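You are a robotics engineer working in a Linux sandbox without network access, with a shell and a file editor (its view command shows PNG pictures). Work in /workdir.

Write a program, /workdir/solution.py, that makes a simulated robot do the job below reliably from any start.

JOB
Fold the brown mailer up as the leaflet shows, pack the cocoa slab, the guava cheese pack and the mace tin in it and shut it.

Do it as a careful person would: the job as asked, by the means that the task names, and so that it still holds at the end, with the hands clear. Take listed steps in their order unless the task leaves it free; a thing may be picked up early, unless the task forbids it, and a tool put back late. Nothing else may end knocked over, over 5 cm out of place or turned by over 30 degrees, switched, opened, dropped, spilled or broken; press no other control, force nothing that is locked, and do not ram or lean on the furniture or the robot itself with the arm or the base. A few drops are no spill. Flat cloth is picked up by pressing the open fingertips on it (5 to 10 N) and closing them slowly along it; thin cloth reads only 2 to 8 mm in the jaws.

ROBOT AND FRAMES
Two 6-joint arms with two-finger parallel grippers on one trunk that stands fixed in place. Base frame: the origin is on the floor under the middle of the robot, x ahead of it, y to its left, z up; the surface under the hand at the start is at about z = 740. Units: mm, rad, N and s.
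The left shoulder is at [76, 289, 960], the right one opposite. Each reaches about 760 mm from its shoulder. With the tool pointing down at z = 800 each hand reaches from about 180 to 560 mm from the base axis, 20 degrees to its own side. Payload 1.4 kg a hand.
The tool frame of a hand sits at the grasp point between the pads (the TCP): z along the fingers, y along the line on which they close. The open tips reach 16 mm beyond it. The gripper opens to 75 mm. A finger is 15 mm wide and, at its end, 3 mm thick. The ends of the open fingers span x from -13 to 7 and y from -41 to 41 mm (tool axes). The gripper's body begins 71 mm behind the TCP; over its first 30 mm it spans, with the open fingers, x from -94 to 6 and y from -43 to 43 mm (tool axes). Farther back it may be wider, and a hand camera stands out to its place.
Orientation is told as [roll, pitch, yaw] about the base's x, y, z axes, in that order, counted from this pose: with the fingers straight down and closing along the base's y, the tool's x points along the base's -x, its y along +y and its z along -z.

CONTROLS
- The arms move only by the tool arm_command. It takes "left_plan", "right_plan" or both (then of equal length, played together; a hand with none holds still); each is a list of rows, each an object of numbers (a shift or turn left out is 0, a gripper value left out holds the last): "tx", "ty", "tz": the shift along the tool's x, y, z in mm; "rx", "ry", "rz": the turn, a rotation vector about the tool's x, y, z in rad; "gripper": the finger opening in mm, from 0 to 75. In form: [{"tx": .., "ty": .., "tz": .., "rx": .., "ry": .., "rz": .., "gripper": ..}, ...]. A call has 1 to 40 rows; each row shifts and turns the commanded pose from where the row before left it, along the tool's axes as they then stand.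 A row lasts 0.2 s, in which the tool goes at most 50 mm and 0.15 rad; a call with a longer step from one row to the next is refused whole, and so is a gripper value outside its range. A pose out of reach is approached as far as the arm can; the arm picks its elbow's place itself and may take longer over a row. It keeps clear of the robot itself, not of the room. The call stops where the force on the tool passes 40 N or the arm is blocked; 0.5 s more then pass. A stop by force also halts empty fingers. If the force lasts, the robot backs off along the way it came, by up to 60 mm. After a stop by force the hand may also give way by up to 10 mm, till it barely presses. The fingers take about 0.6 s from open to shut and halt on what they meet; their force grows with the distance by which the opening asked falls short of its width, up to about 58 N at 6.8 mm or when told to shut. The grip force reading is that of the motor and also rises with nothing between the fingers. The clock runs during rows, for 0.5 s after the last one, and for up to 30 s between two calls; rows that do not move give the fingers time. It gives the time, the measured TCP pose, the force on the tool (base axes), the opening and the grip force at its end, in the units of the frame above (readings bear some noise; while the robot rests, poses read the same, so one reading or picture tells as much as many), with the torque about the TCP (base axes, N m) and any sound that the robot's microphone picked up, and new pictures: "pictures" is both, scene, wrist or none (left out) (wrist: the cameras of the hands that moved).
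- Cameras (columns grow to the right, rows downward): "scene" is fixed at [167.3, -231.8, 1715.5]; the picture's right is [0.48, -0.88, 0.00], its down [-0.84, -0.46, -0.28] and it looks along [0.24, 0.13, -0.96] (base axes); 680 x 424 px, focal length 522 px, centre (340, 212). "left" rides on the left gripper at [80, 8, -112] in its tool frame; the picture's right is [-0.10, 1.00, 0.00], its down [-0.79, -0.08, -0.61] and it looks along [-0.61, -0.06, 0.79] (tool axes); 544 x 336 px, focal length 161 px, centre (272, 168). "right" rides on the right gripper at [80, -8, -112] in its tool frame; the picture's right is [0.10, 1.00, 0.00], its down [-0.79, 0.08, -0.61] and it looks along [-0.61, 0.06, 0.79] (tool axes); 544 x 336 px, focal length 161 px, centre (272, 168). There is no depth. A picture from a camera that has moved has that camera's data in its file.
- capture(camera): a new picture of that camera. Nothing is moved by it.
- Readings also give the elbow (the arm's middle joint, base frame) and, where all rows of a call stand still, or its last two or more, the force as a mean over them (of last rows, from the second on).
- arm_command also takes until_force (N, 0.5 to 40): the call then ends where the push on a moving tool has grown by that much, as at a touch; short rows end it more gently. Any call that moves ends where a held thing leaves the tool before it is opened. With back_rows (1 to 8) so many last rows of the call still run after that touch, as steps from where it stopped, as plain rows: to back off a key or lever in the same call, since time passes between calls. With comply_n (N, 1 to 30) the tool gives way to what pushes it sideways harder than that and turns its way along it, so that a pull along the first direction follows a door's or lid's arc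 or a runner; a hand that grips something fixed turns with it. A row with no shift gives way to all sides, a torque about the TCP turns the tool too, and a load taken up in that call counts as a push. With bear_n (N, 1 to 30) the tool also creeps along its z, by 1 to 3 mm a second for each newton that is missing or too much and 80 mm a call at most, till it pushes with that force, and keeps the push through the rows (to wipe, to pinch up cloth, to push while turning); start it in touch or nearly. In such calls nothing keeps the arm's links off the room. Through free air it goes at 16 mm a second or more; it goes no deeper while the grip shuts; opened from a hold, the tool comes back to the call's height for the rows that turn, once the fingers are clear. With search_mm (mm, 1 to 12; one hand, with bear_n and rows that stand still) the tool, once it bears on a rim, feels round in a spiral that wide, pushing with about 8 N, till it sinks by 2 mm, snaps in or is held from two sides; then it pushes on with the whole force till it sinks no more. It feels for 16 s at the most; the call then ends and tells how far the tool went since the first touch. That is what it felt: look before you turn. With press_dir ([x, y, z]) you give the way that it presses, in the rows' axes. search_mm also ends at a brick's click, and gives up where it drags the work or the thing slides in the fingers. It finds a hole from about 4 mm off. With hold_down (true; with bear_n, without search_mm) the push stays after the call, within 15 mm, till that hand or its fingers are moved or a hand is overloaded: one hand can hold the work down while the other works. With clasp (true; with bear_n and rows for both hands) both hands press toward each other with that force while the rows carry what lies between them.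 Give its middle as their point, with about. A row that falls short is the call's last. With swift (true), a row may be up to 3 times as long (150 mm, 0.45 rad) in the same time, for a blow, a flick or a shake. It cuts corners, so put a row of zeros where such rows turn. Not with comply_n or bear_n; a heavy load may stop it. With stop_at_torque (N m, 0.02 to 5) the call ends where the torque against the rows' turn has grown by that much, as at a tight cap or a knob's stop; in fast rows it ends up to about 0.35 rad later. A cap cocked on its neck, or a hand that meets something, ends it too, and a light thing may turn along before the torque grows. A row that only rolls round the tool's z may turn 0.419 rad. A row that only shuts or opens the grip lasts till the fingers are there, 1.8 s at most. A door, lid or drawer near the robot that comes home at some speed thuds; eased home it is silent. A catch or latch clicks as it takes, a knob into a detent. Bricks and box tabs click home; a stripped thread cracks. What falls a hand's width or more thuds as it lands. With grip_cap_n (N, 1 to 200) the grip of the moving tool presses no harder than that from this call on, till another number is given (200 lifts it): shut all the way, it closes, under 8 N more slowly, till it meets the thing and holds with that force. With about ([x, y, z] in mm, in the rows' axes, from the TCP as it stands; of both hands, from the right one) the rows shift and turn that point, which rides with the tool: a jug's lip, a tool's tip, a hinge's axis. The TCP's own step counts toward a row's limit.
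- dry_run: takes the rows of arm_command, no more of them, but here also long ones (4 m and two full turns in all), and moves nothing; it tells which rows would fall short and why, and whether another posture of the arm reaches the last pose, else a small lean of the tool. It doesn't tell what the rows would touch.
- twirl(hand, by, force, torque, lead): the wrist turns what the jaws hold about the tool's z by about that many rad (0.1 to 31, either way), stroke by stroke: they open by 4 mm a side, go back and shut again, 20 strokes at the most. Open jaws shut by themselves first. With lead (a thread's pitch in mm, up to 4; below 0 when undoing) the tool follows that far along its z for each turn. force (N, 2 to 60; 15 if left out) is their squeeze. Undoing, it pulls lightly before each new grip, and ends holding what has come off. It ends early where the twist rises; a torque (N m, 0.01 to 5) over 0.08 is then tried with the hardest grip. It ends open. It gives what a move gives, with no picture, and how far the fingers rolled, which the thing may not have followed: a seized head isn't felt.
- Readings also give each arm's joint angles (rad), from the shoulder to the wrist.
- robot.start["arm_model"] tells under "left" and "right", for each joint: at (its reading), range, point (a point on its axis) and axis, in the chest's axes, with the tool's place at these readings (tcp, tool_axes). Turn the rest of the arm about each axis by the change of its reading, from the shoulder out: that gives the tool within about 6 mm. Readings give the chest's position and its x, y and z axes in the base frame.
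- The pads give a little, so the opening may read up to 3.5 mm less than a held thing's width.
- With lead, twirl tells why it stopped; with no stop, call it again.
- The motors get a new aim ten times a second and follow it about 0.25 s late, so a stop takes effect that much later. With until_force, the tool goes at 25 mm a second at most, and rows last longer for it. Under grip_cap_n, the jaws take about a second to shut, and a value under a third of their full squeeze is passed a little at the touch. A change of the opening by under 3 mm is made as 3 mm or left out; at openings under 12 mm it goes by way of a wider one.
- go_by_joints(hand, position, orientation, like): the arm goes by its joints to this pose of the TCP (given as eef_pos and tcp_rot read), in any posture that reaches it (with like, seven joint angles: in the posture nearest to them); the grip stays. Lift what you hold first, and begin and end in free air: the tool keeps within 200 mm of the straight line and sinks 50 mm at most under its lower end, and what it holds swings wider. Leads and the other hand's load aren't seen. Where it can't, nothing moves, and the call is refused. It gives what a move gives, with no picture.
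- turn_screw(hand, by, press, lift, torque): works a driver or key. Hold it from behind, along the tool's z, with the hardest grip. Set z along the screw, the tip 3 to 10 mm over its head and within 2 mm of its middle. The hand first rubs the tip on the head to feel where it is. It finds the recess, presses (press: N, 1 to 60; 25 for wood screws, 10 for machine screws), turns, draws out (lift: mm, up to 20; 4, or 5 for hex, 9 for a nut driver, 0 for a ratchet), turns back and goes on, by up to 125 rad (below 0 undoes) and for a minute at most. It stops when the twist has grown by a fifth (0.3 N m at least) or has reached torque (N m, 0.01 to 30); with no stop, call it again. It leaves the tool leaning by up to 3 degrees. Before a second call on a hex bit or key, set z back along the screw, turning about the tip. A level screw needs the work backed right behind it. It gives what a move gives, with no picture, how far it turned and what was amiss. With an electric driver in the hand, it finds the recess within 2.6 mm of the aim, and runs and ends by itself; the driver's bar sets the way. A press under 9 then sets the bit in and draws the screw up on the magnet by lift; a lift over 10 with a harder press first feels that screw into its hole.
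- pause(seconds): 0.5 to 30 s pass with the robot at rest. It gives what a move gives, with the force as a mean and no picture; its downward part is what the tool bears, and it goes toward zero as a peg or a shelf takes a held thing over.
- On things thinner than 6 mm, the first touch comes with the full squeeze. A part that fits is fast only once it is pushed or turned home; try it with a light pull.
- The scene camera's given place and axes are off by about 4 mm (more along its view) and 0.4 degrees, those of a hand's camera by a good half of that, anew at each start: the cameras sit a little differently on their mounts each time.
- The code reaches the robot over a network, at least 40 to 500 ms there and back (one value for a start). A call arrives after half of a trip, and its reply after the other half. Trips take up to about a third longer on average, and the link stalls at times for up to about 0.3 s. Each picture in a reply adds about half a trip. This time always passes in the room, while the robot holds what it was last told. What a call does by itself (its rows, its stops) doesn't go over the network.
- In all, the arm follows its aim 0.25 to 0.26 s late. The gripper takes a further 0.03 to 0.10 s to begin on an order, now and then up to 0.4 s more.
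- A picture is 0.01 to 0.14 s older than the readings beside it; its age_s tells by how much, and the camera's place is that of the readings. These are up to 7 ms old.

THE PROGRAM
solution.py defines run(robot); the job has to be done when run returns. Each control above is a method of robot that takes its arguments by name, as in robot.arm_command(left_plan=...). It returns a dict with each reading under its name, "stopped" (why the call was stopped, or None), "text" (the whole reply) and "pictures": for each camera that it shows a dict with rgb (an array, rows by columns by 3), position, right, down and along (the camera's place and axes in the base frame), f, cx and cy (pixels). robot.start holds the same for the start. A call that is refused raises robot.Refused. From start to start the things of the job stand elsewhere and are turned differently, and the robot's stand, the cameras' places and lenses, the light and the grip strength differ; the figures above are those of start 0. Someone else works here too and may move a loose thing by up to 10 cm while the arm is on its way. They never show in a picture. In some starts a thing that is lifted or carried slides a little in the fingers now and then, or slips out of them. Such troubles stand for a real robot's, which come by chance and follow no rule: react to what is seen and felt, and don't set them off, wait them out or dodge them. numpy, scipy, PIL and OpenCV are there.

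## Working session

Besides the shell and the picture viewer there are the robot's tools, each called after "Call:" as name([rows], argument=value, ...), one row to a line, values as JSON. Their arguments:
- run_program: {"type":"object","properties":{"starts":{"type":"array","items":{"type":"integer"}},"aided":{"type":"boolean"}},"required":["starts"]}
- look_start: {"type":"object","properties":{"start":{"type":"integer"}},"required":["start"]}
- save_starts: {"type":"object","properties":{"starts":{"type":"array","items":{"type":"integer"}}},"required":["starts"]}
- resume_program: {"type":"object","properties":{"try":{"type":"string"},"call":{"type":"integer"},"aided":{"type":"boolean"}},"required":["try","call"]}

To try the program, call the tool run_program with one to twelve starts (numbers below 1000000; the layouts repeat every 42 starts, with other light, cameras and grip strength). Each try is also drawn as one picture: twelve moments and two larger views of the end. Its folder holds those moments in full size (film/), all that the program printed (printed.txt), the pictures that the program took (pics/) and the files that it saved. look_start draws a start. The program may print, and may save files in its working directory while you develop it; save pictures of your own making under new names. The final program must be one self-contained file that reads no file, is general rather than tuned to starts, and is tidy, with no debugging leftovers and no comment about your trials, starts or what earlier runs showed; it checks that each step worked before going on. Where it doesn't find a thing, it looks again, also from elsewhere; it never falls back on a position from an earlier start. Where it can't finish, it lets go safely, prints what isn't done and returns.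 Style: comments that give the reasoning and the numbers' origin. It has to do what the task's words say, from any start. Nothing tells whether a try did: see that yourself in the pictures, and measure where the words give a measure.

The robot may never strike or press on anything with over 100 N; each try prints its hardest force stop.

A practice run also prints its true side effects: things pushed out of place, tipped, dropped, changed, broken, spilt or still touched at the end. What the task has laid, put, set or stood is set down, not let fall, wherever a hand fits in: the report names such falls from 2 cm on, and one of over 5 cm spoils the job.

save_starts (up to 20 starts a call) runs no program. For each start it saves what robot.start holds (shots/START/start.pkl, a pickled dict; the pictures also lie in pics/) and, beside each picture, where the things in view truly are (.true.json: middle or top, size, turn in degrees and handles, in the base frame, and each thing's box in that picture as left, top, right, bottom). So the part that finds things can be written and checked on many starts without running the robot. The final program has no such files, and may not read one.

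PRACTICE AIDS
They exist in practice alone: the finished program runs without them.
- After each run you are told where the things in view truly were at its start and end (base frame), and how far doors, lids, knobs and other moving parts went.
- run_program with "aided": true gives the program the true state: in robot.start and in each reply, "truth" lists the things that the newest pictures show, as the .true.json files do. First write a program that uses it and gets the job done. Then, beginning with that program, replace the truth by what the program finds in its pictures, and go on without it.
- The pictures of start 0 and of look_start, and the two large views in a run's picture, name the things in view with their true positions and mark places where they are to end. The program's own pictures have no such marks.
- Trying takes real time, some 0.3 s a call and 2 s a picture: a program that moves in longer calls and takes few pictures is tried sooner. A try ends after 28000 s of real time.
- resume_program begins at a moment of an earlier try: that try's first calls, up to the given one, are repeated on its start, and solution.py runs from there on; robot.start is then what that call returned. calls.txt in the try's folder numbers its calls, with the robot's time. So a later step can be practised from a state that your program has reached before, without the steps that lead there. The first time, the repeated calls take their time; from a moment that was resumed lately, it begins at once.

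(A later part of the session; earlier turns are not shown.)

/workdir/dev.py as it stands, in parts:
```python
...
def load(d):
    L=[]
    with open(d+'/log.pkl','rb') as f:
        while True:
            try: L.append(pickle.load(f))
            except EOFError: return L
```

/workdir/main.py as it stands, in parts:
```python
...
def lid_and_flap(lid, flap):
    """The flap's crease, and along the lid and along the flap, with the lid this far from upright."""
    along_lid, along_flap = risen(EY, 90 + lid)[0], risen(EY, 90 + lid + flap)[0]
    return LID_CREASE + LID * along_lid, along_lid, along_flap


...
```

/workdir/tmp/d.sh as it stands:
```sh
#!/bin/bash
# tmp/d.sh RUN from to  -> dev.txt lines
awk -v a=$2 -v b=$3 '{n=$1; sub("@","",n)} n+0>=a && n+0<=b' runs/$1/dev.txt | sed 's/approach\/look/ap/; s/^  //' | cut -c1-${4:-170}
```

View /workdir/tmp/o.png

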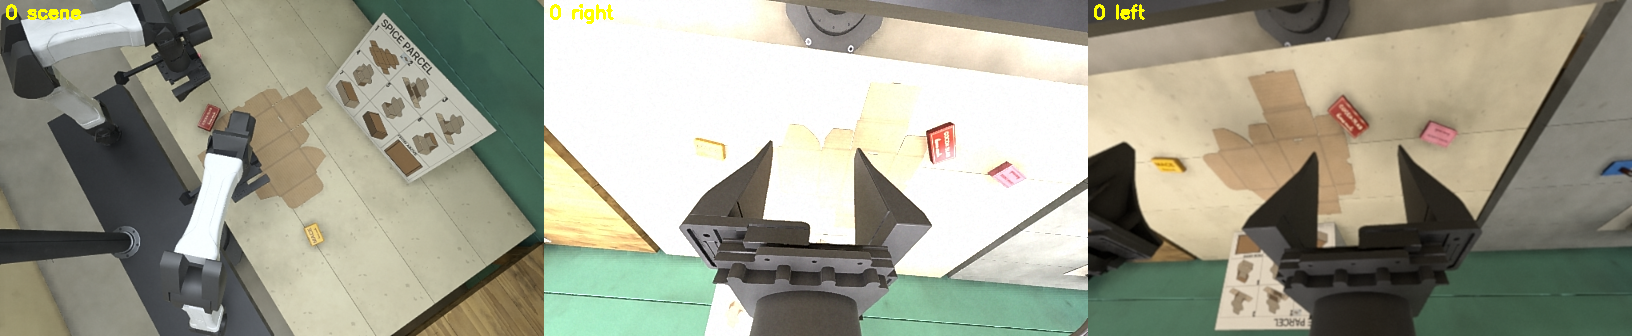

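```bash
cd /workdir && cat > tmp/b2.py <<'E'
import sys; sys.path.insert(0,'/workdir')
from dev import load
import numpy as np, cv2
L=load('runs/095_start1046'); ims=[]
for e in L:
    if e['n'] in (23,25,27,29,31,33):
        p=e['pictures']['right']; rgb=cv2.GaussianBlur(p['rgb'].astype('f4'),(0,0),.9)
        d=np.clip((rgb[...,0]-rgb[...,2])*12,0,255).astype('u1'); ims.append(d)
cv2.imwrite('tmp/o.png',np.vstack([np.hstack(ims[i:i+3]) for i in range(0,len(ims),3)]))
E
python3 tmp/b2.py; tmp/d.sh 095_start1052 403 520 200
```

```text
403 see l insist/measure_wing/look ok 1 0.88/111 [-2  4 -1] lid:-2/-2 w-:98/97
@403 1003s STEP shutting the lid
@403 1003s try 1: the flap would not bend
406 see r bend_flap/ap ok 1 0.90/129 [-1  5  2] 
408 1016s insist/bend_flap/shut_on lid=0 flap=2 at=(394,-3,742,-88,0) cocoa=(403,-2,751,92,0) guava=(396,-2,767,-87,0) mace =(399,1,783,-87,0) r[ 27  53 194]g2.5
409 1020s insist/bend_flap lid=7 flap=70 at=(406,1,741,-86,0) cocoa=(412,2,751,94,0) guava=(406,2,767,-85,0) mace =(408,4,783,-86,0) r[ 25  25 171]g2.5
411 1037s insist/bend_flap lid=1 flap=40 at=(404,1,741,-87,0) cocoa=(410,2,751,94,0) guava=(404,2,767,-86,0) mace =(406,4,783,-86,0) r[ 57  -3 224]g29.7
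413 see r insist/measure_lid/look ok 1 0.99/90 [-4  5  1] lid:4/1 flap:41/40
@413 1042s try 1: the lid would not stay shut
416 see r tuck/ap ok 1 0.94/106 [-1  5  1] 
419 1055s insist/tuck/follow lid=5 flap=48 r[ 15  13 192]g70.2
420 1056s insist/tuck/follow B=91 lid=10 flap=52 r[ 15   0 183]g69.9
421 1057s insist/tuck/follow lid=12 flap=62 r[ 16  -6 174]g69.9
422 1058s insist/tuck/follow lid=14 flap=79 r[ 15 -10 161]g70.2
423 1060s insist/tuck/follow flap=93 r[ 16 -10 152]g70.2
424 1061s insist/tuck/follow lid=12 flap=98 r[ 15  -5 151]g58.2
425 1062s insist/tuck/follow flap=109 r[ 15  -5 144]g48.3
426 1064s insist/tuck/follow lid=14 flap=111 r[ 15  -6 142]g45.3
427 1065s insist/tuck/follow lid=16 flap=115 r[ 15 -12 133]g45.3
428 1066s insist/tuck/follow lid=19 r[ 15 -17 128]g45.3
429 1068s insist/tuck/follow lid=30 flap=112 at=(412,2,741,-86,0) cocoa=(415,2,751,95,0) guava=(409,3,767,-85,0) mace =(410,5,783,-85,0) r[ 17 -18 121]g43.7
430 1069s insist/tuck/follow lid=32 r[ 15 -21 116]g43.7
431 1070s insist/tuck/follow lid=37 r[ 14 -26 110]g43.9
432 1072s insist/tuck/follow lid=50 flap=106 r[ 14 -36  97]g43.9
433 1073s insist/tuck/follow lid=55 r[ 14 -38  91]g43.7
436 1076s insist/tuck/follow B=89 lid=57 flap=104 at=(415,5,741,-86,0) cocoa=(418,5,751,95,0) guava=(412,5,767,-85,0) mace =(413,7,783,-85,0) r[ 16  10 102]g44.4
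438 1079s insist/tuck/follow F=91 B=91 lid=84 flap=69 at=(419,6,741,-86,0) cocoa=(422,6,751,94,0) guava=(416,6,767,-85,0) mace =(417,8,783,-85,0) r[13  6 71]g52.2
439 1080s insist/tuck/follow flap=60 at=(422,6,741,-86,0) cocoa=(424,6,751,94,0) guava=(418,7,767,-85,0) mace =(419,9,783,-85,0) r[10  7 70]g62.3
440 1082s insist/tuck/follow at=(413,4,741,-87,0) cocoa=(416,4,751,93,0) guava=(409,4,767,-86,0) mace =(410,6,783,-87,0) r[12 -2 72]g75.0
441 1083s insist/tuck/follow at=(404,2,741,-91,0) cocoa=(407,2,751,89,0) guava=(401,3,767,-90,0) mace =(402,5,783,-90,0) r[ 16 -11  71]g75.0
442 1084s insist/tuck/follow flap=58 r[ 16 -11  70]g75.0
443 1085s insist/tuck/follow lid=86 flap=51 r[ 15 -11  68]g75.0
444 1096s insist/tuck/wait flap=48
445 1099s insist/tuck lid=53 flap=53 r[ 39 -51 157]g75.0
448 see r insist/measure_lid/look ok 1 0.93/67 [-6  5  0] lid:56/53 flap:50/53
@448 1109s try 2: the lid would not stay shut
451 see r tuck/ap ok 1 0.95/69 [-3  5  1] 
454 1120s insist/tuck/follow lid=55 flap=62 r[ 17 -70 104]g69.7
455 1121s insist/tuck/follow flap=72 r[ 17 -66  94]g69.9
456 1122s insist/tuck/follow lid=58 flap=78 at=(410,1,741,-90,0) cocoa=(412,2,751,90,0) guava=(406,2,767,-89,0) mace =(407,4,783,-89,0) r[ 19 -58  88]g69.9
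457 1123s insist/tuck/follow at=(418,3,741,-90,0) cocoa=(420,3,751,90,0) guava=(414,4,767,-89,0) mace =(416,6,783,-89,0) r[ 17 -49  87]g69.9
458 1125s insist/tuck/follow at=(422,2,741,-89,0) cocoa=(424,3,751,91,0) guava=(417,4,767,-88,0) mace =(419,6,783,-88,0) r[ 16 -45  88]g58.0
459 1126s insist/tuck/follow lid=62 r[ 16 -42  87]g47.8
460 1128s insist/tuck/follow lid=65 flap=76 r[ 16 -41  85]g45.1
461 1129s insist/tuck/follow lid=67 flap=74 r[ 15 -41  83]g45.1
462 1130s insist/tuck/follow at=(424,5,741,-89,0) cocoa=(426,5,751,91,0) guava=(419,6,767,-88,0) mace =(421,8,783,-89,0) r[16  5 97]g45.1
464 1132s insist/tuck/follow lid=69 flap=70 r[13  7 93]g44.9
465 1134s insist/tuck/follow lid=72 flap=68 r[13  7 90]g44.9
466 1135s insist/tuck/follow flap=66 guava=(421,7,767,-88,0) r[12 10 88]g52.0
467 1136s insist/tuck/follow lid=77 r[11  7 82]g62.1
468 1137s insist/tuck/follow lid=81 at=(417,1,741,-93,0) cocoa=(418,2,751,87,0) guava=(412,3,767,-92,0) mace =(413,5,783,-92,0) r[16 -3 77]g75.0
469 1138s insist/tuck/follow lid=83 at=(412,1,741,-94,0) cocoa=(414,2,751,85,0) guava=(408,3,767,-94,0) mace =(409,4,783,-94,0) r[17 -7 75]g75.0
470 1140s insist/tuck/follow lid=85 flap=58 r[18 -7 71]g75.0
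471 1141s insist/tuck/follow flap=51 r[17 -8 69]g75.0
473 1155s insist/tuck lid=53 flap=53 r[ 41 -47 158]g75.0
476 see r insist/measure_lid/look ok 1 0.91/66 [-5  4 -1] lid:56/53 flap:51/53
@476 1163s try 3: the lid would not stay shut
479 see r tuck/ap ok 1 0.99/70 [-4  5  0] 
482 1174s insist/tuck/follow flap=62 r[ 16 -69 105]g69.7
483 1175s insist/tuck/follow lid=56 flap=69 r[ 18 -67  96]g69.7
484 1176s insist/tuck/follow lid=58 flap=77 at=(416,0,741,-93,0) cocoa=(417,1,751,87,0) guava=(411,2,767,-92,0) mace =(413,3,783,-93,0) r[ 20 -59  89]g69.9
485 1177s insist/tuck/follow flap=79 at=(424,1,741,-93,0) cocoa=(425,2,751,87,0) guava=(419,3,767,-92,0) mace =(421,4,783,-93,0) r[ 17 -49  86]g69.7
486 1179s insist/tuck/follow at=(428,0,741,-92,0) cocoa=(428,2,751,87,0) guava=(422,3,767,-92,0) mace =(423,4,783,-92,0) r[ 16 -45  88]g58.0
487 1180s insist/tuck/follow lid=61 r[ 15 -42  89]g47.8
488 1181s insist/tuck/follow lid=64 r[ 15 -41  86]g45.1
489 1182s insist/tuck/follow lid=66 flap=77 r[ 15 -40  84]g44.9
490 1184s insist/tuck/follow lid=68 flap=75 at=(430,1,741,-92,0) cocoa=(430,2,751,87,0) guava=(424,4,767,-92,0) mace =(425,5,783,-92,0) r[17  4 95]g44.9
491 1185s insist/tuck/follow at=(432,3,741,-93,0) cocoa=(432,4,751,87,0) guava=(426,5,767,-92,0) mace =(427,6,783,-93,0) r[14  7 96]g44.9
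492 1186s insist/tuck/follow flap=72 r[13  7 94]g44.9
493 1187s insist/tuck/follow lid=72 flap=67 r[13  6 90]g44.9
495 1190s insist/tuck/follow lid=76 r[12  7 83]g62.1
496 1191s insist/tuck/follow lid=81 at=(423,0,741,-96,0) cocoa=(424,1,751,84,0) guava=(418,3,767,-95,0) mace =(419,4,783,-96,0) r[14 -1 77]g75.0
497 1192s insist/tuck/follow lid=83 at=(418,-1,741,-97,0) cocoa=(419,1,751,82,0) guava=(413,3,767,-97,0) mace =(414,4,783,-98,0) r[16 -7 74]g75.0
498 1193s insist/tuck/follow lid=85 flap=59 r[17 -7 71]g75.0
499 1195s insist/tuck/follow flap=52 r[17 -8 69]g75.0
501 1208s insist/tuck lid=53 r[ 41 -48 158]g75.0
504 see r insist/measure_lid/look ok 1 0.95/66 [-4  4  1] lid:55/53 flap:50/53
@504 1216s try 4: the lid would not stay shut
507 see r tuck/ap ok 1 0.99/64 [-3  5  1] 
510 1228s insist/tuck/follow flap=63 r[ 16 -70 104]g69.9
511 1228s insist/tuck/follow lid=56 flap=71 r[ 17 -67  96]g69.9
512 1230s insist/tuck/follow lid=58 flap=78 at=(424,-2,741,-96,0) cocoa=(424,0,751,83,0) guava=(418,2,767,-96,0) mace =(419,3,783,-97,0) r[ 18 -57  88]g69.9
513 1231s insist/tuck/follow at=(433,-1,741,-97,0) cocoa=(433,0,751,82,0) guava=(427,2,767,-97,0) mace =(428,3,783,-98,0) r[ 15 -48  87]g69.9
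514 1232s insist/tuck/follow at=(437,-1,741,-97,0) cocoa=(436,0,751,82,0) guava=(430,2,767,-97,0) mace =(431,3,783,-98,0) r[ 13 -45  88]g58.0
515 1233s insist/tuck/follow lid=63 flap=76 r[ 14 -42  86]g48.1
516 1235s insist/tuck/follow lid=65 r[ 15 -41  86]g45.1
518 1237s insist/tuck/follow flap=73 r[19  4 98]g45.1
519 1238s insist/tuck/follow lid=68 at=(439,-1,741,-97,0) mace =(433,4,783,-98,0) r[16  5 96]g45.1
520 1239s insist/tuck/follow lid=70 flap=70 cocoa=(438,1,751,82,0) guava=(432,2,767,-97,0) r[15  6 93]g45.1
```

View /workdir/tmp/o.png

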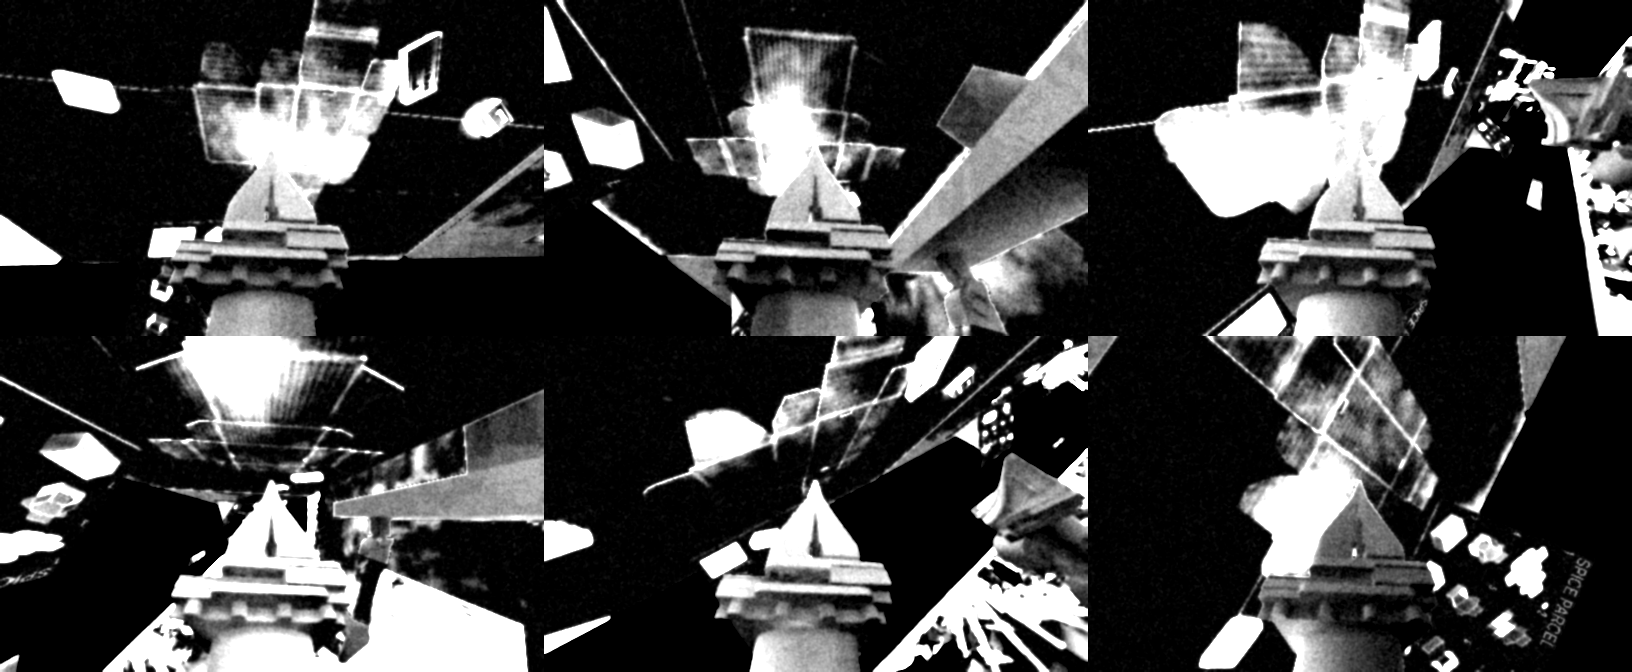

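```bash
cd /workdir && cat src/90_close.py src/99_run.py
```

```text
# ---------------------------------------------------------------- packing and shutting

LID_CREASE = BACK_CREASE + UP * WALL
WING_ATTITUDES = [(-30, 34, -5, 80), (0, 30, 0, 80), (40, 27, 5, 80), (70, 25, 15, 80), (100, 25, 30, 80),
                  (130, 25, 42, 65), (175, 25, 48, 45)]


def behind_wing(angle, force=0):
    """Closed fingers on the outside of a wing of the upright lid, which gives forward a little."""
    along, onward = vec(cos(angle), -sin(angle), 0), vec(-sin(angle), -cos(angle), 0)
    crease = vec(WING_U, FLOOR_V + np.interp(angle, [0, 30, 70, 120], [0, -7, -6, 0]), 108)
    return Pose(crease + along * np.interp(angle, [30, 70], [44, 41]) - 5 * onward, scheduled(WING_ATTITUDES, angle),
                0, force=onward * force)


def lid_and_flap(lid, flap):
    """The flap's crease, and along the lid and along the flap, with the lid this far from upright."""
    along_lid, along_flap = risen(EY, 90 + lid)[0], risen(EY, 90 + lid + flap)[0]
    return LID_CREASE + LID * along_lid, along_lid, along_flap


def flap_pinch(lid, flap, gap=0):
    crease, _, along = lid_and_flap(lid, flap)
    return Pose(crease + 28 * along + 25 * EX, attitude(-EX * cos(58) - along * sin(58), EX - along), gap)


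def cup(lid, flap, gap=44, down=3):
    """Open jaws over the corner of lid and flap; the front finger curls the flap under."""
    crease, _, along = lid_and_flap(lid, flap)
    point = crease + along * np.interp(lid, [0, 9, 56], [47, 43, 40]) + np.cross(along, EX) * CARD / 2 + 15 * EX
    axes = turn(EY, np.interp(lid, [0, 56], [32, 15])) @ straddle(np.interp(lid, [0, 9, 20, 38, 56], [15, 2, 7, 8, 22]))
    return Pose(point, axes, gap, fingertip(gap, 1), -UP * down)


def on_lid(lid, back, tilt, gap, down):
    """The rear fingertip on the lid, this far back from its front edge."""
    crease, along, _ = lid_and_flap(lid, 0)
    return Pose(crease - along * back + np.cross(along, EX) * CARD / 2 + 15 * EX, turn(EY, 15) @ straddle(tilt),
                gap, fingertip(gap, -1), -UP * down)


class Packer(Folder):
    """Packs the goods and shuts the lid."""

    def __init__(self, robot):
        super().__init__(robot)
        self.packed = []

    def put_in(self, name):
        """One try at laying a good on the stack in the middle of the box."""
        place = self.sight(name)
        side, grip = self.hand_for(place), self.grip_for(place, [PACKING_GRIP])
        if not grip:
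            return self.set_aside(name)
        self.travel(-side, FROM_AFAR)
        if not self.pick(name, *grip):
            return
        level = PACKING_GRIP.shifted(0, 0, CARD + THICK * len(self.packed) + 3).but(gap=None)
        pose = level.turned(EX, 10, UP * RIM)  # leaning, so that the wrist clears the flap
        # Low as far as the box, then up beside it and in over the rim, in front of the wing.
        self.move(side, [level.but(point=vec(220, -12, 26))], 120)
        self.look(-side)
        self.arms[side].frame = self.mailer
        if not self.has(side, name):
            return self.let_go(side)
        try:
            self.move(side, [pose.but(point=vec(u, v, z)) for u, v, z in
                             [(175, -12, 28), (160, -12, 88), (27, -6, 88), (-3, 0, 82)]], 120)
            laid = self.put(side, name, pose, None, 90 - pose.point[2])
        except Mishap:
            laid = False
            self.let_go(side)
        self.move(side, [pose.but(point=vec(240, -20, 130))], 150)
        if laid or not self.lies_beside(side, name):
            self.packed.append(name)
            del self.goods[name]

    def lies_beside(self, side, name):
        """A good that slips out near the rim lands either in the box or close beside it."""
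        for lookout in FROM_AFAR, FROM_ABOVE.shifted(120, 0, 0):
            self.travel(side, lookout.but(gap=70))
            misfit, place = find_good(self.view(side, self.snap(side)), name)
            if misfit < 8 and apart(place.origin, self.mailer.origin + self.mailer.axes[:, 0] * 220 * side) < 135:
                self.goods[name] = place
                return True
        return False

    def pack(self, name):
        self.insist(f'the {name} could not be packed', partial(self.put_in, name), lambda: None,
                    lambda: name in self.packed, 7)

    def lean(self):
        return self.angle('back') + self.angle('lid') - 90

    def push_wing(self, side):
        name = sided('wing', side)
        self.stand_by(side)
        self.hold(-side, HIGH_PINCH, 8)
        start = min(self.angle(name), 70) - 35
        self.approach(side, behind_wing(start).shifted(70, 0, 5))
        self.move(side, [behind_wing(start)], 120)
        self.sweep(side, behind_wing, (start, 0), (start + 50, 1.2), (100, 2), (150, 2.5), (178, 4))
        self.wait(1)
        self.sweep(side, behind_wing, (178, 2), (70, 0))
        self.move(side, [behind_wing(70).shifted(70, -10, 20)], 120)
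        self.expect({name: 95})

    def measure_wing(self, side):
        self.release(-side)
        self.stand_by(-side)
        self.look(side, facing(vec(40, 30, 110), aimed(60, 60, 40), 150),
                  anywhere('lid', -15, 30), anywhere(sided('wing', side), -10, 130))

    def fold_wing(self, side):
        self.insist('a wing would not stay in', partial(self.push_wing, side), partial(self.measure_wing, side),
                    lambda: self.angle(sided('wing', side)) > 84)

    def measure_lid(self, side):
        self.look(side, facing(vec(40, 0, 110), aimed(30, 0, 90), 170),
                  anywhere('lid', -15, 100), anywhere('flap', -10, 130))

    def bend_flap(self, side):
        """A flap that is still straight would tip the lid instead of folding, so it is bent in the jaws."""
        self.stand_by(-side)
        self.approach(side, flap_pinch(self.lean(), self.angle('flap'), 40).backed(50))
        self.move(side, [flap_pinch(self.lean(), self.angle('flap'), 40)], 80)
        self.shut_on(side, [flap_pinch(self.lean(), self.angle('flap'))] * 7, CARD, 15)
        self.move(side, [flap_pinch(0, flap) for flap in np.linspace(self.angle('flap'), 78, 9)[1:]], 80)
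        self.wait(12)
        opened = flap_pinch(0, 45, 30)
        self.move(side, [flap_pinch(0, flap) for flap in (65, 55, 45)] + [opened] * 3 + [opened.backed(60)], 80)

    def tuck(self, side):
        """Curl the flap to 116 degrees and bring the lid down with it until the flap's edge is
        behind the front wall; then the rear finger takes over and presses the lid home."""
        self.travel(-side, FROM_AFAR)
        lid, flap = max(self.lean(), 0), self.angle('flap')
        self.approach(side, cup(lid, flap - 8, 70, 0).shifted(90, -10, 25))
        self.move(side, [cup(lid, flap - 8, 70, 0).shifted(0, -8, 12)], 120)
        # The jaws stay wide until the rear finger has passed down behind the lid.
        stages = [(0, 38, 70, 0), (3, 50, 70, 1), (6, 62, 70, 2), (8, 75, 70, 2.5), (9, 90, 70, 3), (9, 100, 70, 3),
                  (9, 101, 58, 3), (10, 103, 48, 3), (13, 110, 45, 3), (17, 116, 44, 3)]
        poses = [cup(max(lid, l), f, gap, down) for l, f, gap, down in stages if f > flap - 5]
        poses += [cup(l, 116) for l in (22, 28, 34, 40, 45, 50) if l > lid]
        poses += [on_lid(*stage) for stage in [(53, 44, 20, 45, 3), (58, 46, 18, 45, 3), (63, 47, 16, 45, 3),
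                                               (67, 48, 14, 45, 3), (71, 48, 12, 52, 3), (74, 46, 10, 62, 3),
                                               (78, 45, 8, 75, 4), (83, 44, 5, 75, 5), (88, 43, 2, 75, 7), (90, 43, 2, 75, 12)]]
        self.follow(side, poses)
        self.wait(10)
        here = self.where(side)
        self.move(side, [here, here.shifted(30, 0, 90)], 80)
        self.wait(3)

    def shut(self):
        measure = partial(self.measure_lid, 1)
        self.insist('the flap would not bend', partial(self.bend_flap, 1), measure, lambda: self.angle('flap') > 25)
        # A flap that had missed the box would stand off the front wall.
        self.insist('the lid would not stay shut', partial(self.tuck, 1), measure,
                    lambda: self.lean() > 84 and self.angle('flap') > 76)

    def hands_clear(self):
        for side in HAND:
            if self.arms[side].holding:
                self.let_go(side)
        for side in HAND:
            self.aside(side)

    def steps(self):
        return [('finding the things', self.take_stock),
                ('clearing the table', self.clear_table),
                ('laying the blank out', self.lay_out),
                ('the front wall', self.raise_front),
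                ('the back wall', self.raise_back),
                ('setting the box square', lambda: self.square_up(-self.lead_side)),
                ('the first side', lambda: self.fold_side(self.lead_side)),
                ('the second side', lambda: self.fold_side(-self.lead_side)),
                *[(f'packing the {name}', partial(self.pack, name)) for name in GOODS],
                *[(f'the {HAND[side]} wing', partial(self.fold_wing, side)) for side in HAND],
                ('shutting the lid', self.shut)]


def run(robot):
    packer = Packer(robot)
    steps = packer.steps()
    for k, (_, step) in enumerate(steps):
        try:
            step()
        except (Failed, Mishap, robot.Refused) as trouble:
            print(f'Stopped: {trouble}. Not done: {", ".join(name for name, _ in steps[k:])}.')
            break
    else:
        print('The mailer is folded, packed and shut.')
    try:
        packer.hands_clear()
    except (Mishap, robot.Refused) as trouble:
        print(f'The hands could not be drawn clear: {trouble}.')
```

```bash
cd /workdir && sed -n 1,60p src/20_model.py; cat src/50_motion.py | sed -n 1,177p
```

```text
# ---------------------------------------------------------------- the mailer

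# The die-cut's outline, measured from pictures of the flat blank.  Panels of the right half
# end in '+', those of the left in '-'.  A crease's angle is 0 when flat and 90 when home.
CARD = 2.8
FLOOR_U, FLOOR_V = 83.3, 51.5       # half sizes of the floor
WALL, LID, FLAP = 65.0, 99.5, 58.7  # from each panel's crease to its far edge
EAR_U, WING_U = 79.8, 72.0          # creases of the ears and of the lid's wings
BLANK_RADIUS = 237.0
RIM = WALL + CARD / 2               # height of the box


def die_cut():
    """name: (parent, point on the crease, its axis, outline anticlockwise)"""
    def flip(points):
        return [(-u, v) for u, v in points][::-1]

    def both(points):
        return points + flip(points)

    panels = {
        'floor': (None, (0, 0), (1, 0), both([(83.3, -51.5), (83.3, 51.5)])),
        'front': ('floor', (0, -51.5), (-1, 0),
                  both([(.1, -106.5), (7.5, -109.5), (11, -117.5), (79.8, -117.5), (79.8, -51.5)])),
        'back': ('floor', (0, 51.5), (1, 0), both([(79.8, 51.5), (79.8, 116.5)])),
        'lid': ('back', (0, 116.5), (1, 0), both([(72, 116.5), (72, 216)])),
        'flap': ('lid', (0, 216), (1, 0), both([(68.5, 216), (68.5, 256), (63.5, 268), (53, 274.7)])),
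    }
    ear = [(79.8, 55), (127.7, 55.5), (127.7, 99.5), (100, 114), (79.8, 114.5)]
    half = [
        ('front ear', 'front', 79.8, [(u, -v) for u, v in ear][::-1]),
        ('back ear', 'back', 79.8, ear),
        ('outer', 'floor', 83.3, [(83.3, -53), (148.3, -53), (148.3, 53), (83.3, 53)]),
        ('top', 'outer', 148.3, [(148.3, -49), (155, -49), (155, 49), (148.3, 49)]),
        ('inner', 'top', 155, [(155, -49), (219, -45), (219, 45), (155, 49)]),
        ('wing', 'lid', 72, [(72, 118), (90, 124), (105, 134), (118, 147), (128, 160),
                             (128, 190.3), (72, 207.5)]),
    ]
    for side, mark in (1, '+'), (-1, '-'):
        for name, parent, u, outline in half:
            panels[name + mark] = (parent if parent in panels else parent + mark, (u * side, 0),
                                   (0, -side), outline if side > 0 else flip(outline))
    return panels


def sided(name, side):
    return name + ('+' if side > 0 else '-')


def panel_map():
    """The number of the panel at each mm of the flat blank, -1 beside it."""
    grid = np.full((512, 512), -1, np.int16)
    for k, (*_, outline) in enumerate(PANELS.values()):
        cv2.fillPoly(grid, [np.rint((np.array(outline) + MAP_ORIGIN) * 8).astype(int)], k, shift=3)
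    return grid


def rim_samples():
    """Points every 6 mm along all panels' edges, their outward normals and their panels."""
    found = []
# ---------------------------------------------------------------- moving

class Mover:
    """Plays poses on the robot.  Poses are given for the right hand in a frame, by default
    the mailer's as that hand last saw it, and are mirrored for the left."""
    ROW = .2  # s

    def __init__(self, robot):
        self.robot = robot
        self.arms = {side: Arm(side, robot.start) for side in HAND}
        self.mailer = None
        self.board = np.full(MAP_POINTS.shape[:2], 999, 'f4')  # distance from the leaflet
        self.clicks = 0

    def take(self, reply):
        for arm in self.arms.values():
            arm.read(reply)
        self.clicks += 'click' in str(reply.get('heard', ''))
        return reply

    def wait(self, seconds):
        self.take(self.robot.pause(seconds=seconds))

    def placed(self, side, pose, frame=None):
        return pose.mirrored(side).out_of(frame or self.arms[side].frame)

    def where(self, side, tool=TIP, frame=None):
        """The pose that the hand has reached."""
        arm = self.arms[side]
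        return arm.actual(tool * (1, side, 1)).into(frame or arm.frame).mirrored(side)

    def between(self, arm, start, seed, end, count):
        """Poses and joints along a straight line of the tool point.  Large turns follow the
        joints, so that the wrist never takes the short way into its stop."""
        origin, spin = start.tcp + start.axes @ end.tool, log_rot(start.axes.T @ end.axes)
        by_joints = (seed, arm.solve(end)[0]) if np.linalg.norm(spin) > 1 else None
        for part in np.arange(1, count + 1) / count:
            axes = start.axes @ rot(spin * part)
            if by_joints and part < 1:
                axes = arm.chain.forward(by_joints[0] + (by_joints[1] - by_joints[0]) * part)[1]
            pose = end.but(point=origin + (end.point - origin) * part, axes=axes,
                           force=start.force + (end.force - start.force) * part)
            seed = arm.solve(pose, seed)[0]
            yield pose, seed

    def rows_to(self, ends, speed):
        """Rows that take the arms, in step, to these poses ({arm: pose in the base frame})."""
        count = max(max(np.linalg.norm(end.point - arm.goal.tcp - arm.goal.axes @ end.tool) / (speed * self.ROW),
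                        np.linalg.norm(log_rot(arm.goal.axes.T @ end.axes)) / .12,
                        np.linalg.norm(end.force - arm.goal.force) / 3, 1) for arm, end in ends.items())
        paths = [list(self.between(arm, arm.goal, arm.seed, end, int(np.ceil(count)))) for arm, end in ends.items()]
        for step in zip(*paths):
            commands = [arm.command_for(*part) for arm, part in zip(ends, step)]
            spins = [log_rot(arm.command[1].T @ axes) for arm, (_, axes) in zip(ends, commands)]
            shifts = [tcp - arm.command[0] for arm, (tcp, _) in zip(ends, commands)]
            pieces = int(max(np.linalg.norm(shifts, axis=1).max() / 49, np.linalg.norm(spins, axis=1).max() / .148)) + 1
            for piece in range(pieces):
                rows = {}
                for arm, (pose, _), shift, spin in zip(ends, step, shifts, spins):
                    axes = arm.command[1] @ rot(spin * piece / pieces)
                    row = dict(zip(('tx', 'ty', 'tz', 'rx', 'ry', 'rz'), (np.r_[shift @ axes, spin] / pieces).tolist()))
                    rows[arm.side] = row if pose.gap is None else {**row, 'gripper': float(pose.gap)}
                yield rows
            for arm, (pose, joints), command in zip(ends, step, commands):
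                arm.command, arm.goal, arm.seed = command, pose, joints

    def play(self, plans, speed, resumes=3, **options):
        """plans: {side: poses in the base frame}; the hands go through theirs in step."""
        def from_pose(k):
            return {side: poses[k:] or poses[-1:] for side, poses in plans.items()}

        rows = [(k, row) for k in range(max(map(len, plans.values())))
                for row in self.rows_to({self.arms[side]: poses[0] for side, poses in from_pose(k).items()}, speed)]
        for first in range(0, len(rows), 40):
            batch = rows[first:first + 40]
            why = self.take(self.robot.arm_command(
                **{HAND[side] + '_plan': [row[side] for _, row in batch] for side in plans}, **options))['stopped']
            if why:
                for arm in self.arms.values():
                    arm.adopt_reading()
                # Card that gives between working jaws is taken for a lost load: no reason to give up.
                lost = any(arm.holding and arm.name + ' hand' in why for arm in self.arms.values())
                row = re.search(r'row (\d+)', why)
                if lost or 'left the tool' not in why or not resumes:
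                    raise Mishap(why)
                return self.play(from_pose(batch[:int(row[1]) if row else 40][-1][0]), speed, resumes - 1, **options)

    def move(self, side, poses, speed=100, frame=None, other=None, **options):
        """Go through the poses in straight lines, the other hand through `other` if given."""
        plans = {side: poses, **({-side: other} if other else {})}
        self.play({s: [self.placed(s, pose, frame) for pose in plan] for s, plan in plans.items()}, speed, **options)

    def sweep(self, side, path, *stages):
        """Follow path(angle, force) through these (angle, force) stages, 10 degrees at a time."""
        steps = [np.linspace(a, b, int(abs(b[0] - a[0]) / 10) + 2)[1:] for a, b in zip(stages, stages[1:])]
        self.move(side, [path(*step) for step in np.concatenate([stages[:1]] + steps)], 60)

    def follow(self, side, poses, lead=np.zeros(3)):
        """Go through the poses one by one, aiming beyond each by as much as the soft arm has
        lagged so far.  Returns that lead."""
        for pose in poses:
            self.move(side, [pose.shifted(*lead)], 60)
            lead = lead + .8 * (pose.point - self.where(side, pose.tool).point)
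            lead = lead * min(1, 35 / np.linalg.norm(lead))
        return lead

    def settle(self, side):
        """In free air the arm rests close to its command.  If not, the robot has cut a move
        short, and the reading is the better guess of what it now commands."""
        arm = self.arms[side]
        if np.linalg.norm(arm.tcp - arm.command[0]) > 6 or np.linalg.norm(log_rot(arm.axes.T @ arm.command[1])) > .04:
            goal = arm.goal
            arm.adopt_reading()
            self.play({side: [goal]}, 100)

    def room(self, arm, route, gap):
        """The least clearance along a route from the mailer, the table and the other arm."""
        other = self.arms[-arm.side]
        theirs, their_radii = other.spheres(other.seed, other.gap)
        frames = self.mailer.frames() if self.mailer else None
        start, seed, found = arm.goal, arm.seed, []
        for end in route:
            count = np.linalg.norm(end.tcp - start.tcp) / 16 + np.linalg.norm(log_rot(start.axes.T @ end.axes)) / .13
            for pose, seed in self.between(arm, start, seed, end, int(count) + 1):
                centres, radii = arm.spheres(seed, gap)
                apart = np.linalg.norm(centres[::3, None] - theirs[::3], axis=2) - radii[::3, None] - their_radii[::3]
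                found.append(min((centres[:, 2] - radii).min() - TABLE - 12, apart.min() - 50,
                                 (on_map(self.board, centres) - radii).min(),
                                 (card_distance(frames, centres) - radii).min() if frames else 99,
                                 25 - np.linalg.norm(arm.chain.forward(seed)[0] + arm.errors[6:9] - pose.tcp)))
            start = end
        return np.array(found)

    def route(self, side, target):
        """The first of some ways, from direct to high and wide, that keeps clear of everything."""
        arm = self.arms[side]
        frame = self.mailer or BENCH
        ends = [arm.goal.but(gap=target.gap, force=np.zeros(3)), target]
        ends = [pose.into(frame).mirrored(side) for pose in ends]
        gap = max(arm.gap, target.gap or 0)
        best = -np.inf, None
        for wide, high, first in [(0, 0, 0)] + [(u, z, f) for u, z in ((0, 110), (200, 0), (0, 170), (230, 130), (270, 200), (0, 320))
                                                for f in ((0, 1, 2) if u and z else (0,))]:
            def via(pose, u, z):
                return pose.but(point=vec(max(pose.point[0], u) if u else pose.point[0], pose.point[1], max(pose.point[2], z)))
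            way = [via(ends[0], wide * (first == 1), high * (first == 2)), via(ends[0], wide, high), via(ends[1], wide, high),
                   via(ends[1], wide * (first == 1), high * (first == 2)), ends[1]]
            way = [self.placed(side, pose, frame) for before, pose in zip(ends[:1] + way, way)
                   if pose is ends[1] or np.linalg.norm(pose.point - before.point) > 1 or pose.axes is not before.axes]
            room = self.room(arm, way, gap)
            # The ends are given, so less room is asked close to them.
            steps = np.arange(len(room))
            wanted = np.minimum(12, np.minimum(room[0] + 2 * steps, room[-1] + 2 * steps[::-1]))
            if (room - wanted).min() > best[0]:
                best = (room - wanted).min(), way
            if best[0] > -1:
                break
        return best[1]

    def travel(self, side, pose, frame=None, speed=220):
        """Go through free air to a pose."""
        # A cap on the grip also slows empty jaws, so it is lifted whenever they are empty.
        options = {} if self.arms[side].holding else {'grip_cap_n': 200}
        self.play({side: self.route(side, self.placed(side, pose, frame))}, speed, **options)
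        self.settle(side)

    def reaches(self, side, pose, frame=None):
        """Whether the hand can take this pose, clear of trunk, leaflet, its own shoulder and the mailer."""
        arm = self.arms[side]
        joints, miss = arm.solve(self.placed(side, pose, frame))
        centres, radii = arm.spheres(joints, pose.gap or 0)
        tcp, axes = arm.chain.forward(joints - arm.joint_errors(joints, arm.errors))[:2]
        return (miss + np.linalg.norm(off_trunk(tcp, axes)[0] - tcp) < 1 and (on_map(self.board, centres) - radii).min() > 12
                and apart(tcp + axes @ (95, 0, -112), arm.chain.points[0]) > 88
                and (card_distance(self.mailer.frames(), centres) - radii).min() > -3)
```

```bash
cd /workdir && cat > tmp/tk.py <<'E'
import sys,re,glob; sys.path.insert(0,'/workdir')
import numpy as np, main as M
for f in sorted(glob.glob('runs/*/dev.txt')):
    if int(f[5:8])<int(sys.argv[1]): continue
    s={'B':90,'F':90}; rows=[]; tries=0; at0=None
    for line in open(f):
        if 'lid would not stay shut' in line and line[0]=='@': tries+=1
        if line[0]!=' ' or ' see ' in line: continue
        for k,v in re.findall(r' (B|F|lid|flap|at)=(\([^)]*\)|-?\d+)',line): s[k]=eval(v)
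        if 'tuck/follow' in line and tries<=1 and 'at' in s:
            at0=at0 or s['at']
            c,_,al=M.lid_and_flap(s['B']+s.get('lid',0)-90,s['flap']); t=c+al*M.FLAP
            rows.append((s['B']+s.get('lid',0)-90,s['flap'],t[1],t[2],s['at'][0]-at0[0]))
    if len(rows)>5:
        r=np.array(rows); k=np.argmax(r[:,0]>=50); j=np.argmax(r[:,3]<M.RIM+2)
        print(f[5:-8],'tries',tries,'maxflap',int(r[:,1].max()),'at50',r[k].round().astype(int),'cross',r[j].round().astype(int),'slide',int(r[:,4].min()),int(r[:,4].max()))
E
python3 tmp/tk.py 60
```

```text
075_start20 tries 4 maxflap 124 at50 [  0  44  11 208   0] cross [  0  44  11 208   0] slide 0 1
078_start22 tries 1 maxflap 125 at50 [ 53 115 -40  69   0] cross [ 57 115 -40  62   0] slide -9 7
081_start0 tries 1 maxflap 126 at50 [ 50 118 -37  73  -3] cross [ 63 116 -38  53  -3] slide -12 5
081_start1 tries 2 maxflap 115 at50 [ 52 115 -40  70   0] cross [  6  48  -6 200   0] slide 0 0
081_start12 tries 1 maxflap 115 at50 [ 52 115 -40  70   0] cross [ 56 115 -40  64   0] slide -8 2
081_start39 tries 2 maxflap 114 at50 [ 55 112 -43  66   2] cross [ 55 112 -43  66   2] slide 0 2
081_start8 tries 1 maxflap 122 at50 [ 57 110 -45  63   0] cross [ 57 110 -45  63   0] slide -8 7
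082_start1 tries 1 maxflap 115 at50 [ 58 108 -47  62   4] cross [ 58 108 -47  62   4] slide -4 10
082_start29 tries 1 maxflap 124 at50 [ 55 115 -40  66   0] cross [ 55 115 -40  66   0] slide -9 5
082_start8 tries 1 maxflap 123 at50 [ 53 114 -41  69  -2] cross [ 57 114 -41  63  -2] slide -12 3
083_start15 tries 1 maxflap 115 at50 [ 50 114 -41  74   3] cross [ 56 114 -41  64   3] slide -6 5
083_start2 tries 1 maxflap 123 at50 [ 60 123 -32  58  -4] cross [ 60 123 -32  58  -4] slide -13 0
083_start23 tries 1 maxflap 115 at50 [ 55 108 -47  67   5] cross [ 55 108 -47  67   5] slide -10 5
083_start30 tries 1 maxflap 127 at50 [ 52 115 -40  70   0] cross [ 57 115 -40  62   0] slide -10 4
083_start33 tries 1 maxflap 124 at50 [ 53 114 -41  69   0] cross [ 56 112 -43  65   0] slide -9 5
083_start45 tries 1 maxflap 115 at50 [ 55 110 -45  67   4] cross [ 55 110 -45  67   4] slide -5 4
083_start48 tries 1 maxflap 124 at50 [ 52 114 -41  71   0] cross [ 56 114 -41  64   0] slide -10 7
083_start50 tries 1 maxflap 123 at50 [ 51 115 -40  72   0] cross [ 55 115 -40  66   0] slide -6 7
083_start64 tries 1 maxflap 124 at50 [ 55 113 -42  66   0] cross [ 55 113 -42  66   0] slide -8 8
083_start70 tries 1 maxflap 123 at50 [ 50 114 -41  74   0] cross [ 62 114 -40  55   0] slide -10 4
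083_start78 tries 1 maxflap 125 at50 [ 50 113 -42  74   0] cross [ 54 113 -42  68   0] slide -6 5
085_start131 tries 1 maxflap 122 at50 [ 50 115 -40  74   0] cross [ 55 113 -42  66   0] slide -7 6
085_start18 tries 1 maxflap 123 at50 [ 52 114 -41  71   0] cross [ 55 114 -41  66   0] slide -8 7
085_start19 tries 1 maxflap 123 at50 [ 52 115 -40  70   0] cross [ 56 115 -40  64   0] slide -6 8
085_start20 tries 1 maxflap 119 at50 [ 55 112 -43  66   0] cross [ 55 112 -43  66   0] slide -7 5
085_start21 tries 1 maxflap 124 at50 [ 52 116 -39  70  -2] cross [ 56 114 -41  64  -2] slide -10 4
085_start25 tries 1 maxflap 124 at50 [ 54 113 -42  68   0] cross [ 54 113 -42  68   0] slide -9 6
085_start26 tries 1 maxflap 114 at50 [ 57 114 -41  63   8] cross [ 57 114 -41  63   8] slide -1 8
085_start27 tries 1 maxflap 124 at50 [ 53 113 -42  69   0] cross [ 56 113 -42  64   0] slide -11 5
085_start31 tries 1 maxflap 124 at50 [ 55 113 -42  66   0] cross [ 55 113 -42  66   0] slide -10 7
085_start32 tries 1 maxflap 124 at50 [ 52 115 -40  70   0] cross [ 55 115 -40  66   0] slide -9 6
090_start172 tries 1 maxflap 122 at50 [ 53 112 -43  70   0] cross [ 58 110 -45  62   0] slide -8 6
090_start173 tries 1 maxflap 124 at50 [ 54 117 -38  67   0] cross [ 54 117 -38  67   0] slide -7 8
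090_start176 tries 1 maxflap 128 at50 [ 62 122 -32  55  -6] cross [ 62 122 -32  55  -6] slide -12 2
090_start185 tries 1 maxflap 126 at50 [ 55 115 -40  66   0] cross [ 55 115 -40  66   0] slide -11 5
090_start190 tries 1 maxflap 126 at50 [ 55 113 -42  66   0] cross [ 55 113 -42  66   0] slide -10 5
090_start192 tries 1 maxflap 126 at50 [ 51 116 -39  72  -4] cross [ 54 116 -39  67  -4] slide -9 2
090_start202 tries 1 maxflap 124 at50 [ 53 114 -41  69   0] cross [ 55 114 -41  66   0] slide -7 6
090_start203 tries 1 maxflap 127 at50 [ 51 117 -38  72  -4] cross [ 57 115 -40  62  -4] slide -12 2
090_start206 tries 1 maxflap 126 at50 [ 54 115 -40  67   0] cross [ 54 115 -40  67   0] slide -10 5
090_start208 tries 1 maxflap 115 at50 [ 53 115 -40  69   2] cross [ 60 113 -42  58   2] slide -7 8
090_start209 tries 1 maxflap 124 at50 [ 55 111 -44  67   0] cross [ 55 111 -44  67   0] slide -8 9
095_start1008 tries 1 maxflap 124 at50 [ 53 115 -40  69   0] cross [ 56 115 -40  64   0] slide -7 7
095_start1013 tries 1 maxflap 125 at50 [ 53 115 -40  69   0] cross [ 59 113 -42  60   0] slide -3 8
095_start1022 tries 1 maxflap 124 at50 [ 54 111 -44  68   0] cross [ 54 111 -44  68   0] slide -4 7
095_start1024 tries 1 maxflap 115 at50 [ 53 115 -40  69   2] cross [ 56 115 -40  64   2] slide -9 8
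095_start1029 tries 1 maxflap 123 at50 [ 52 116 -39  70   0] cross [ 55 114 -41  66   0] slide -11 6
095_start1043 tries 1 maxflap 115 at50 [ 50 115 -40  74   3] cross [ 56 115 -40  64   3] slide -10 7
095_start1052 tries 6 maxflap 115 at50 [ 51 106 -49  75   8] cross [ 56 106 -49  66   8] slide 0 18
095_start1056 tries 1 maxflap 115 at50 [ 51 114 -41  72   3] cross [ 55 114 -41  66   3] slide -5 9
095_start202 tries 1 maxflap 124 at50 [ 54 113 -42  68   0] cross [ 54 113 -42  68   0] slide -9 5
095_start203 tries 1 maxflap 127 at50 [ 51 118 -37  71  -5] cross [ 58 116 -39  61  -5] slide -7 3
```

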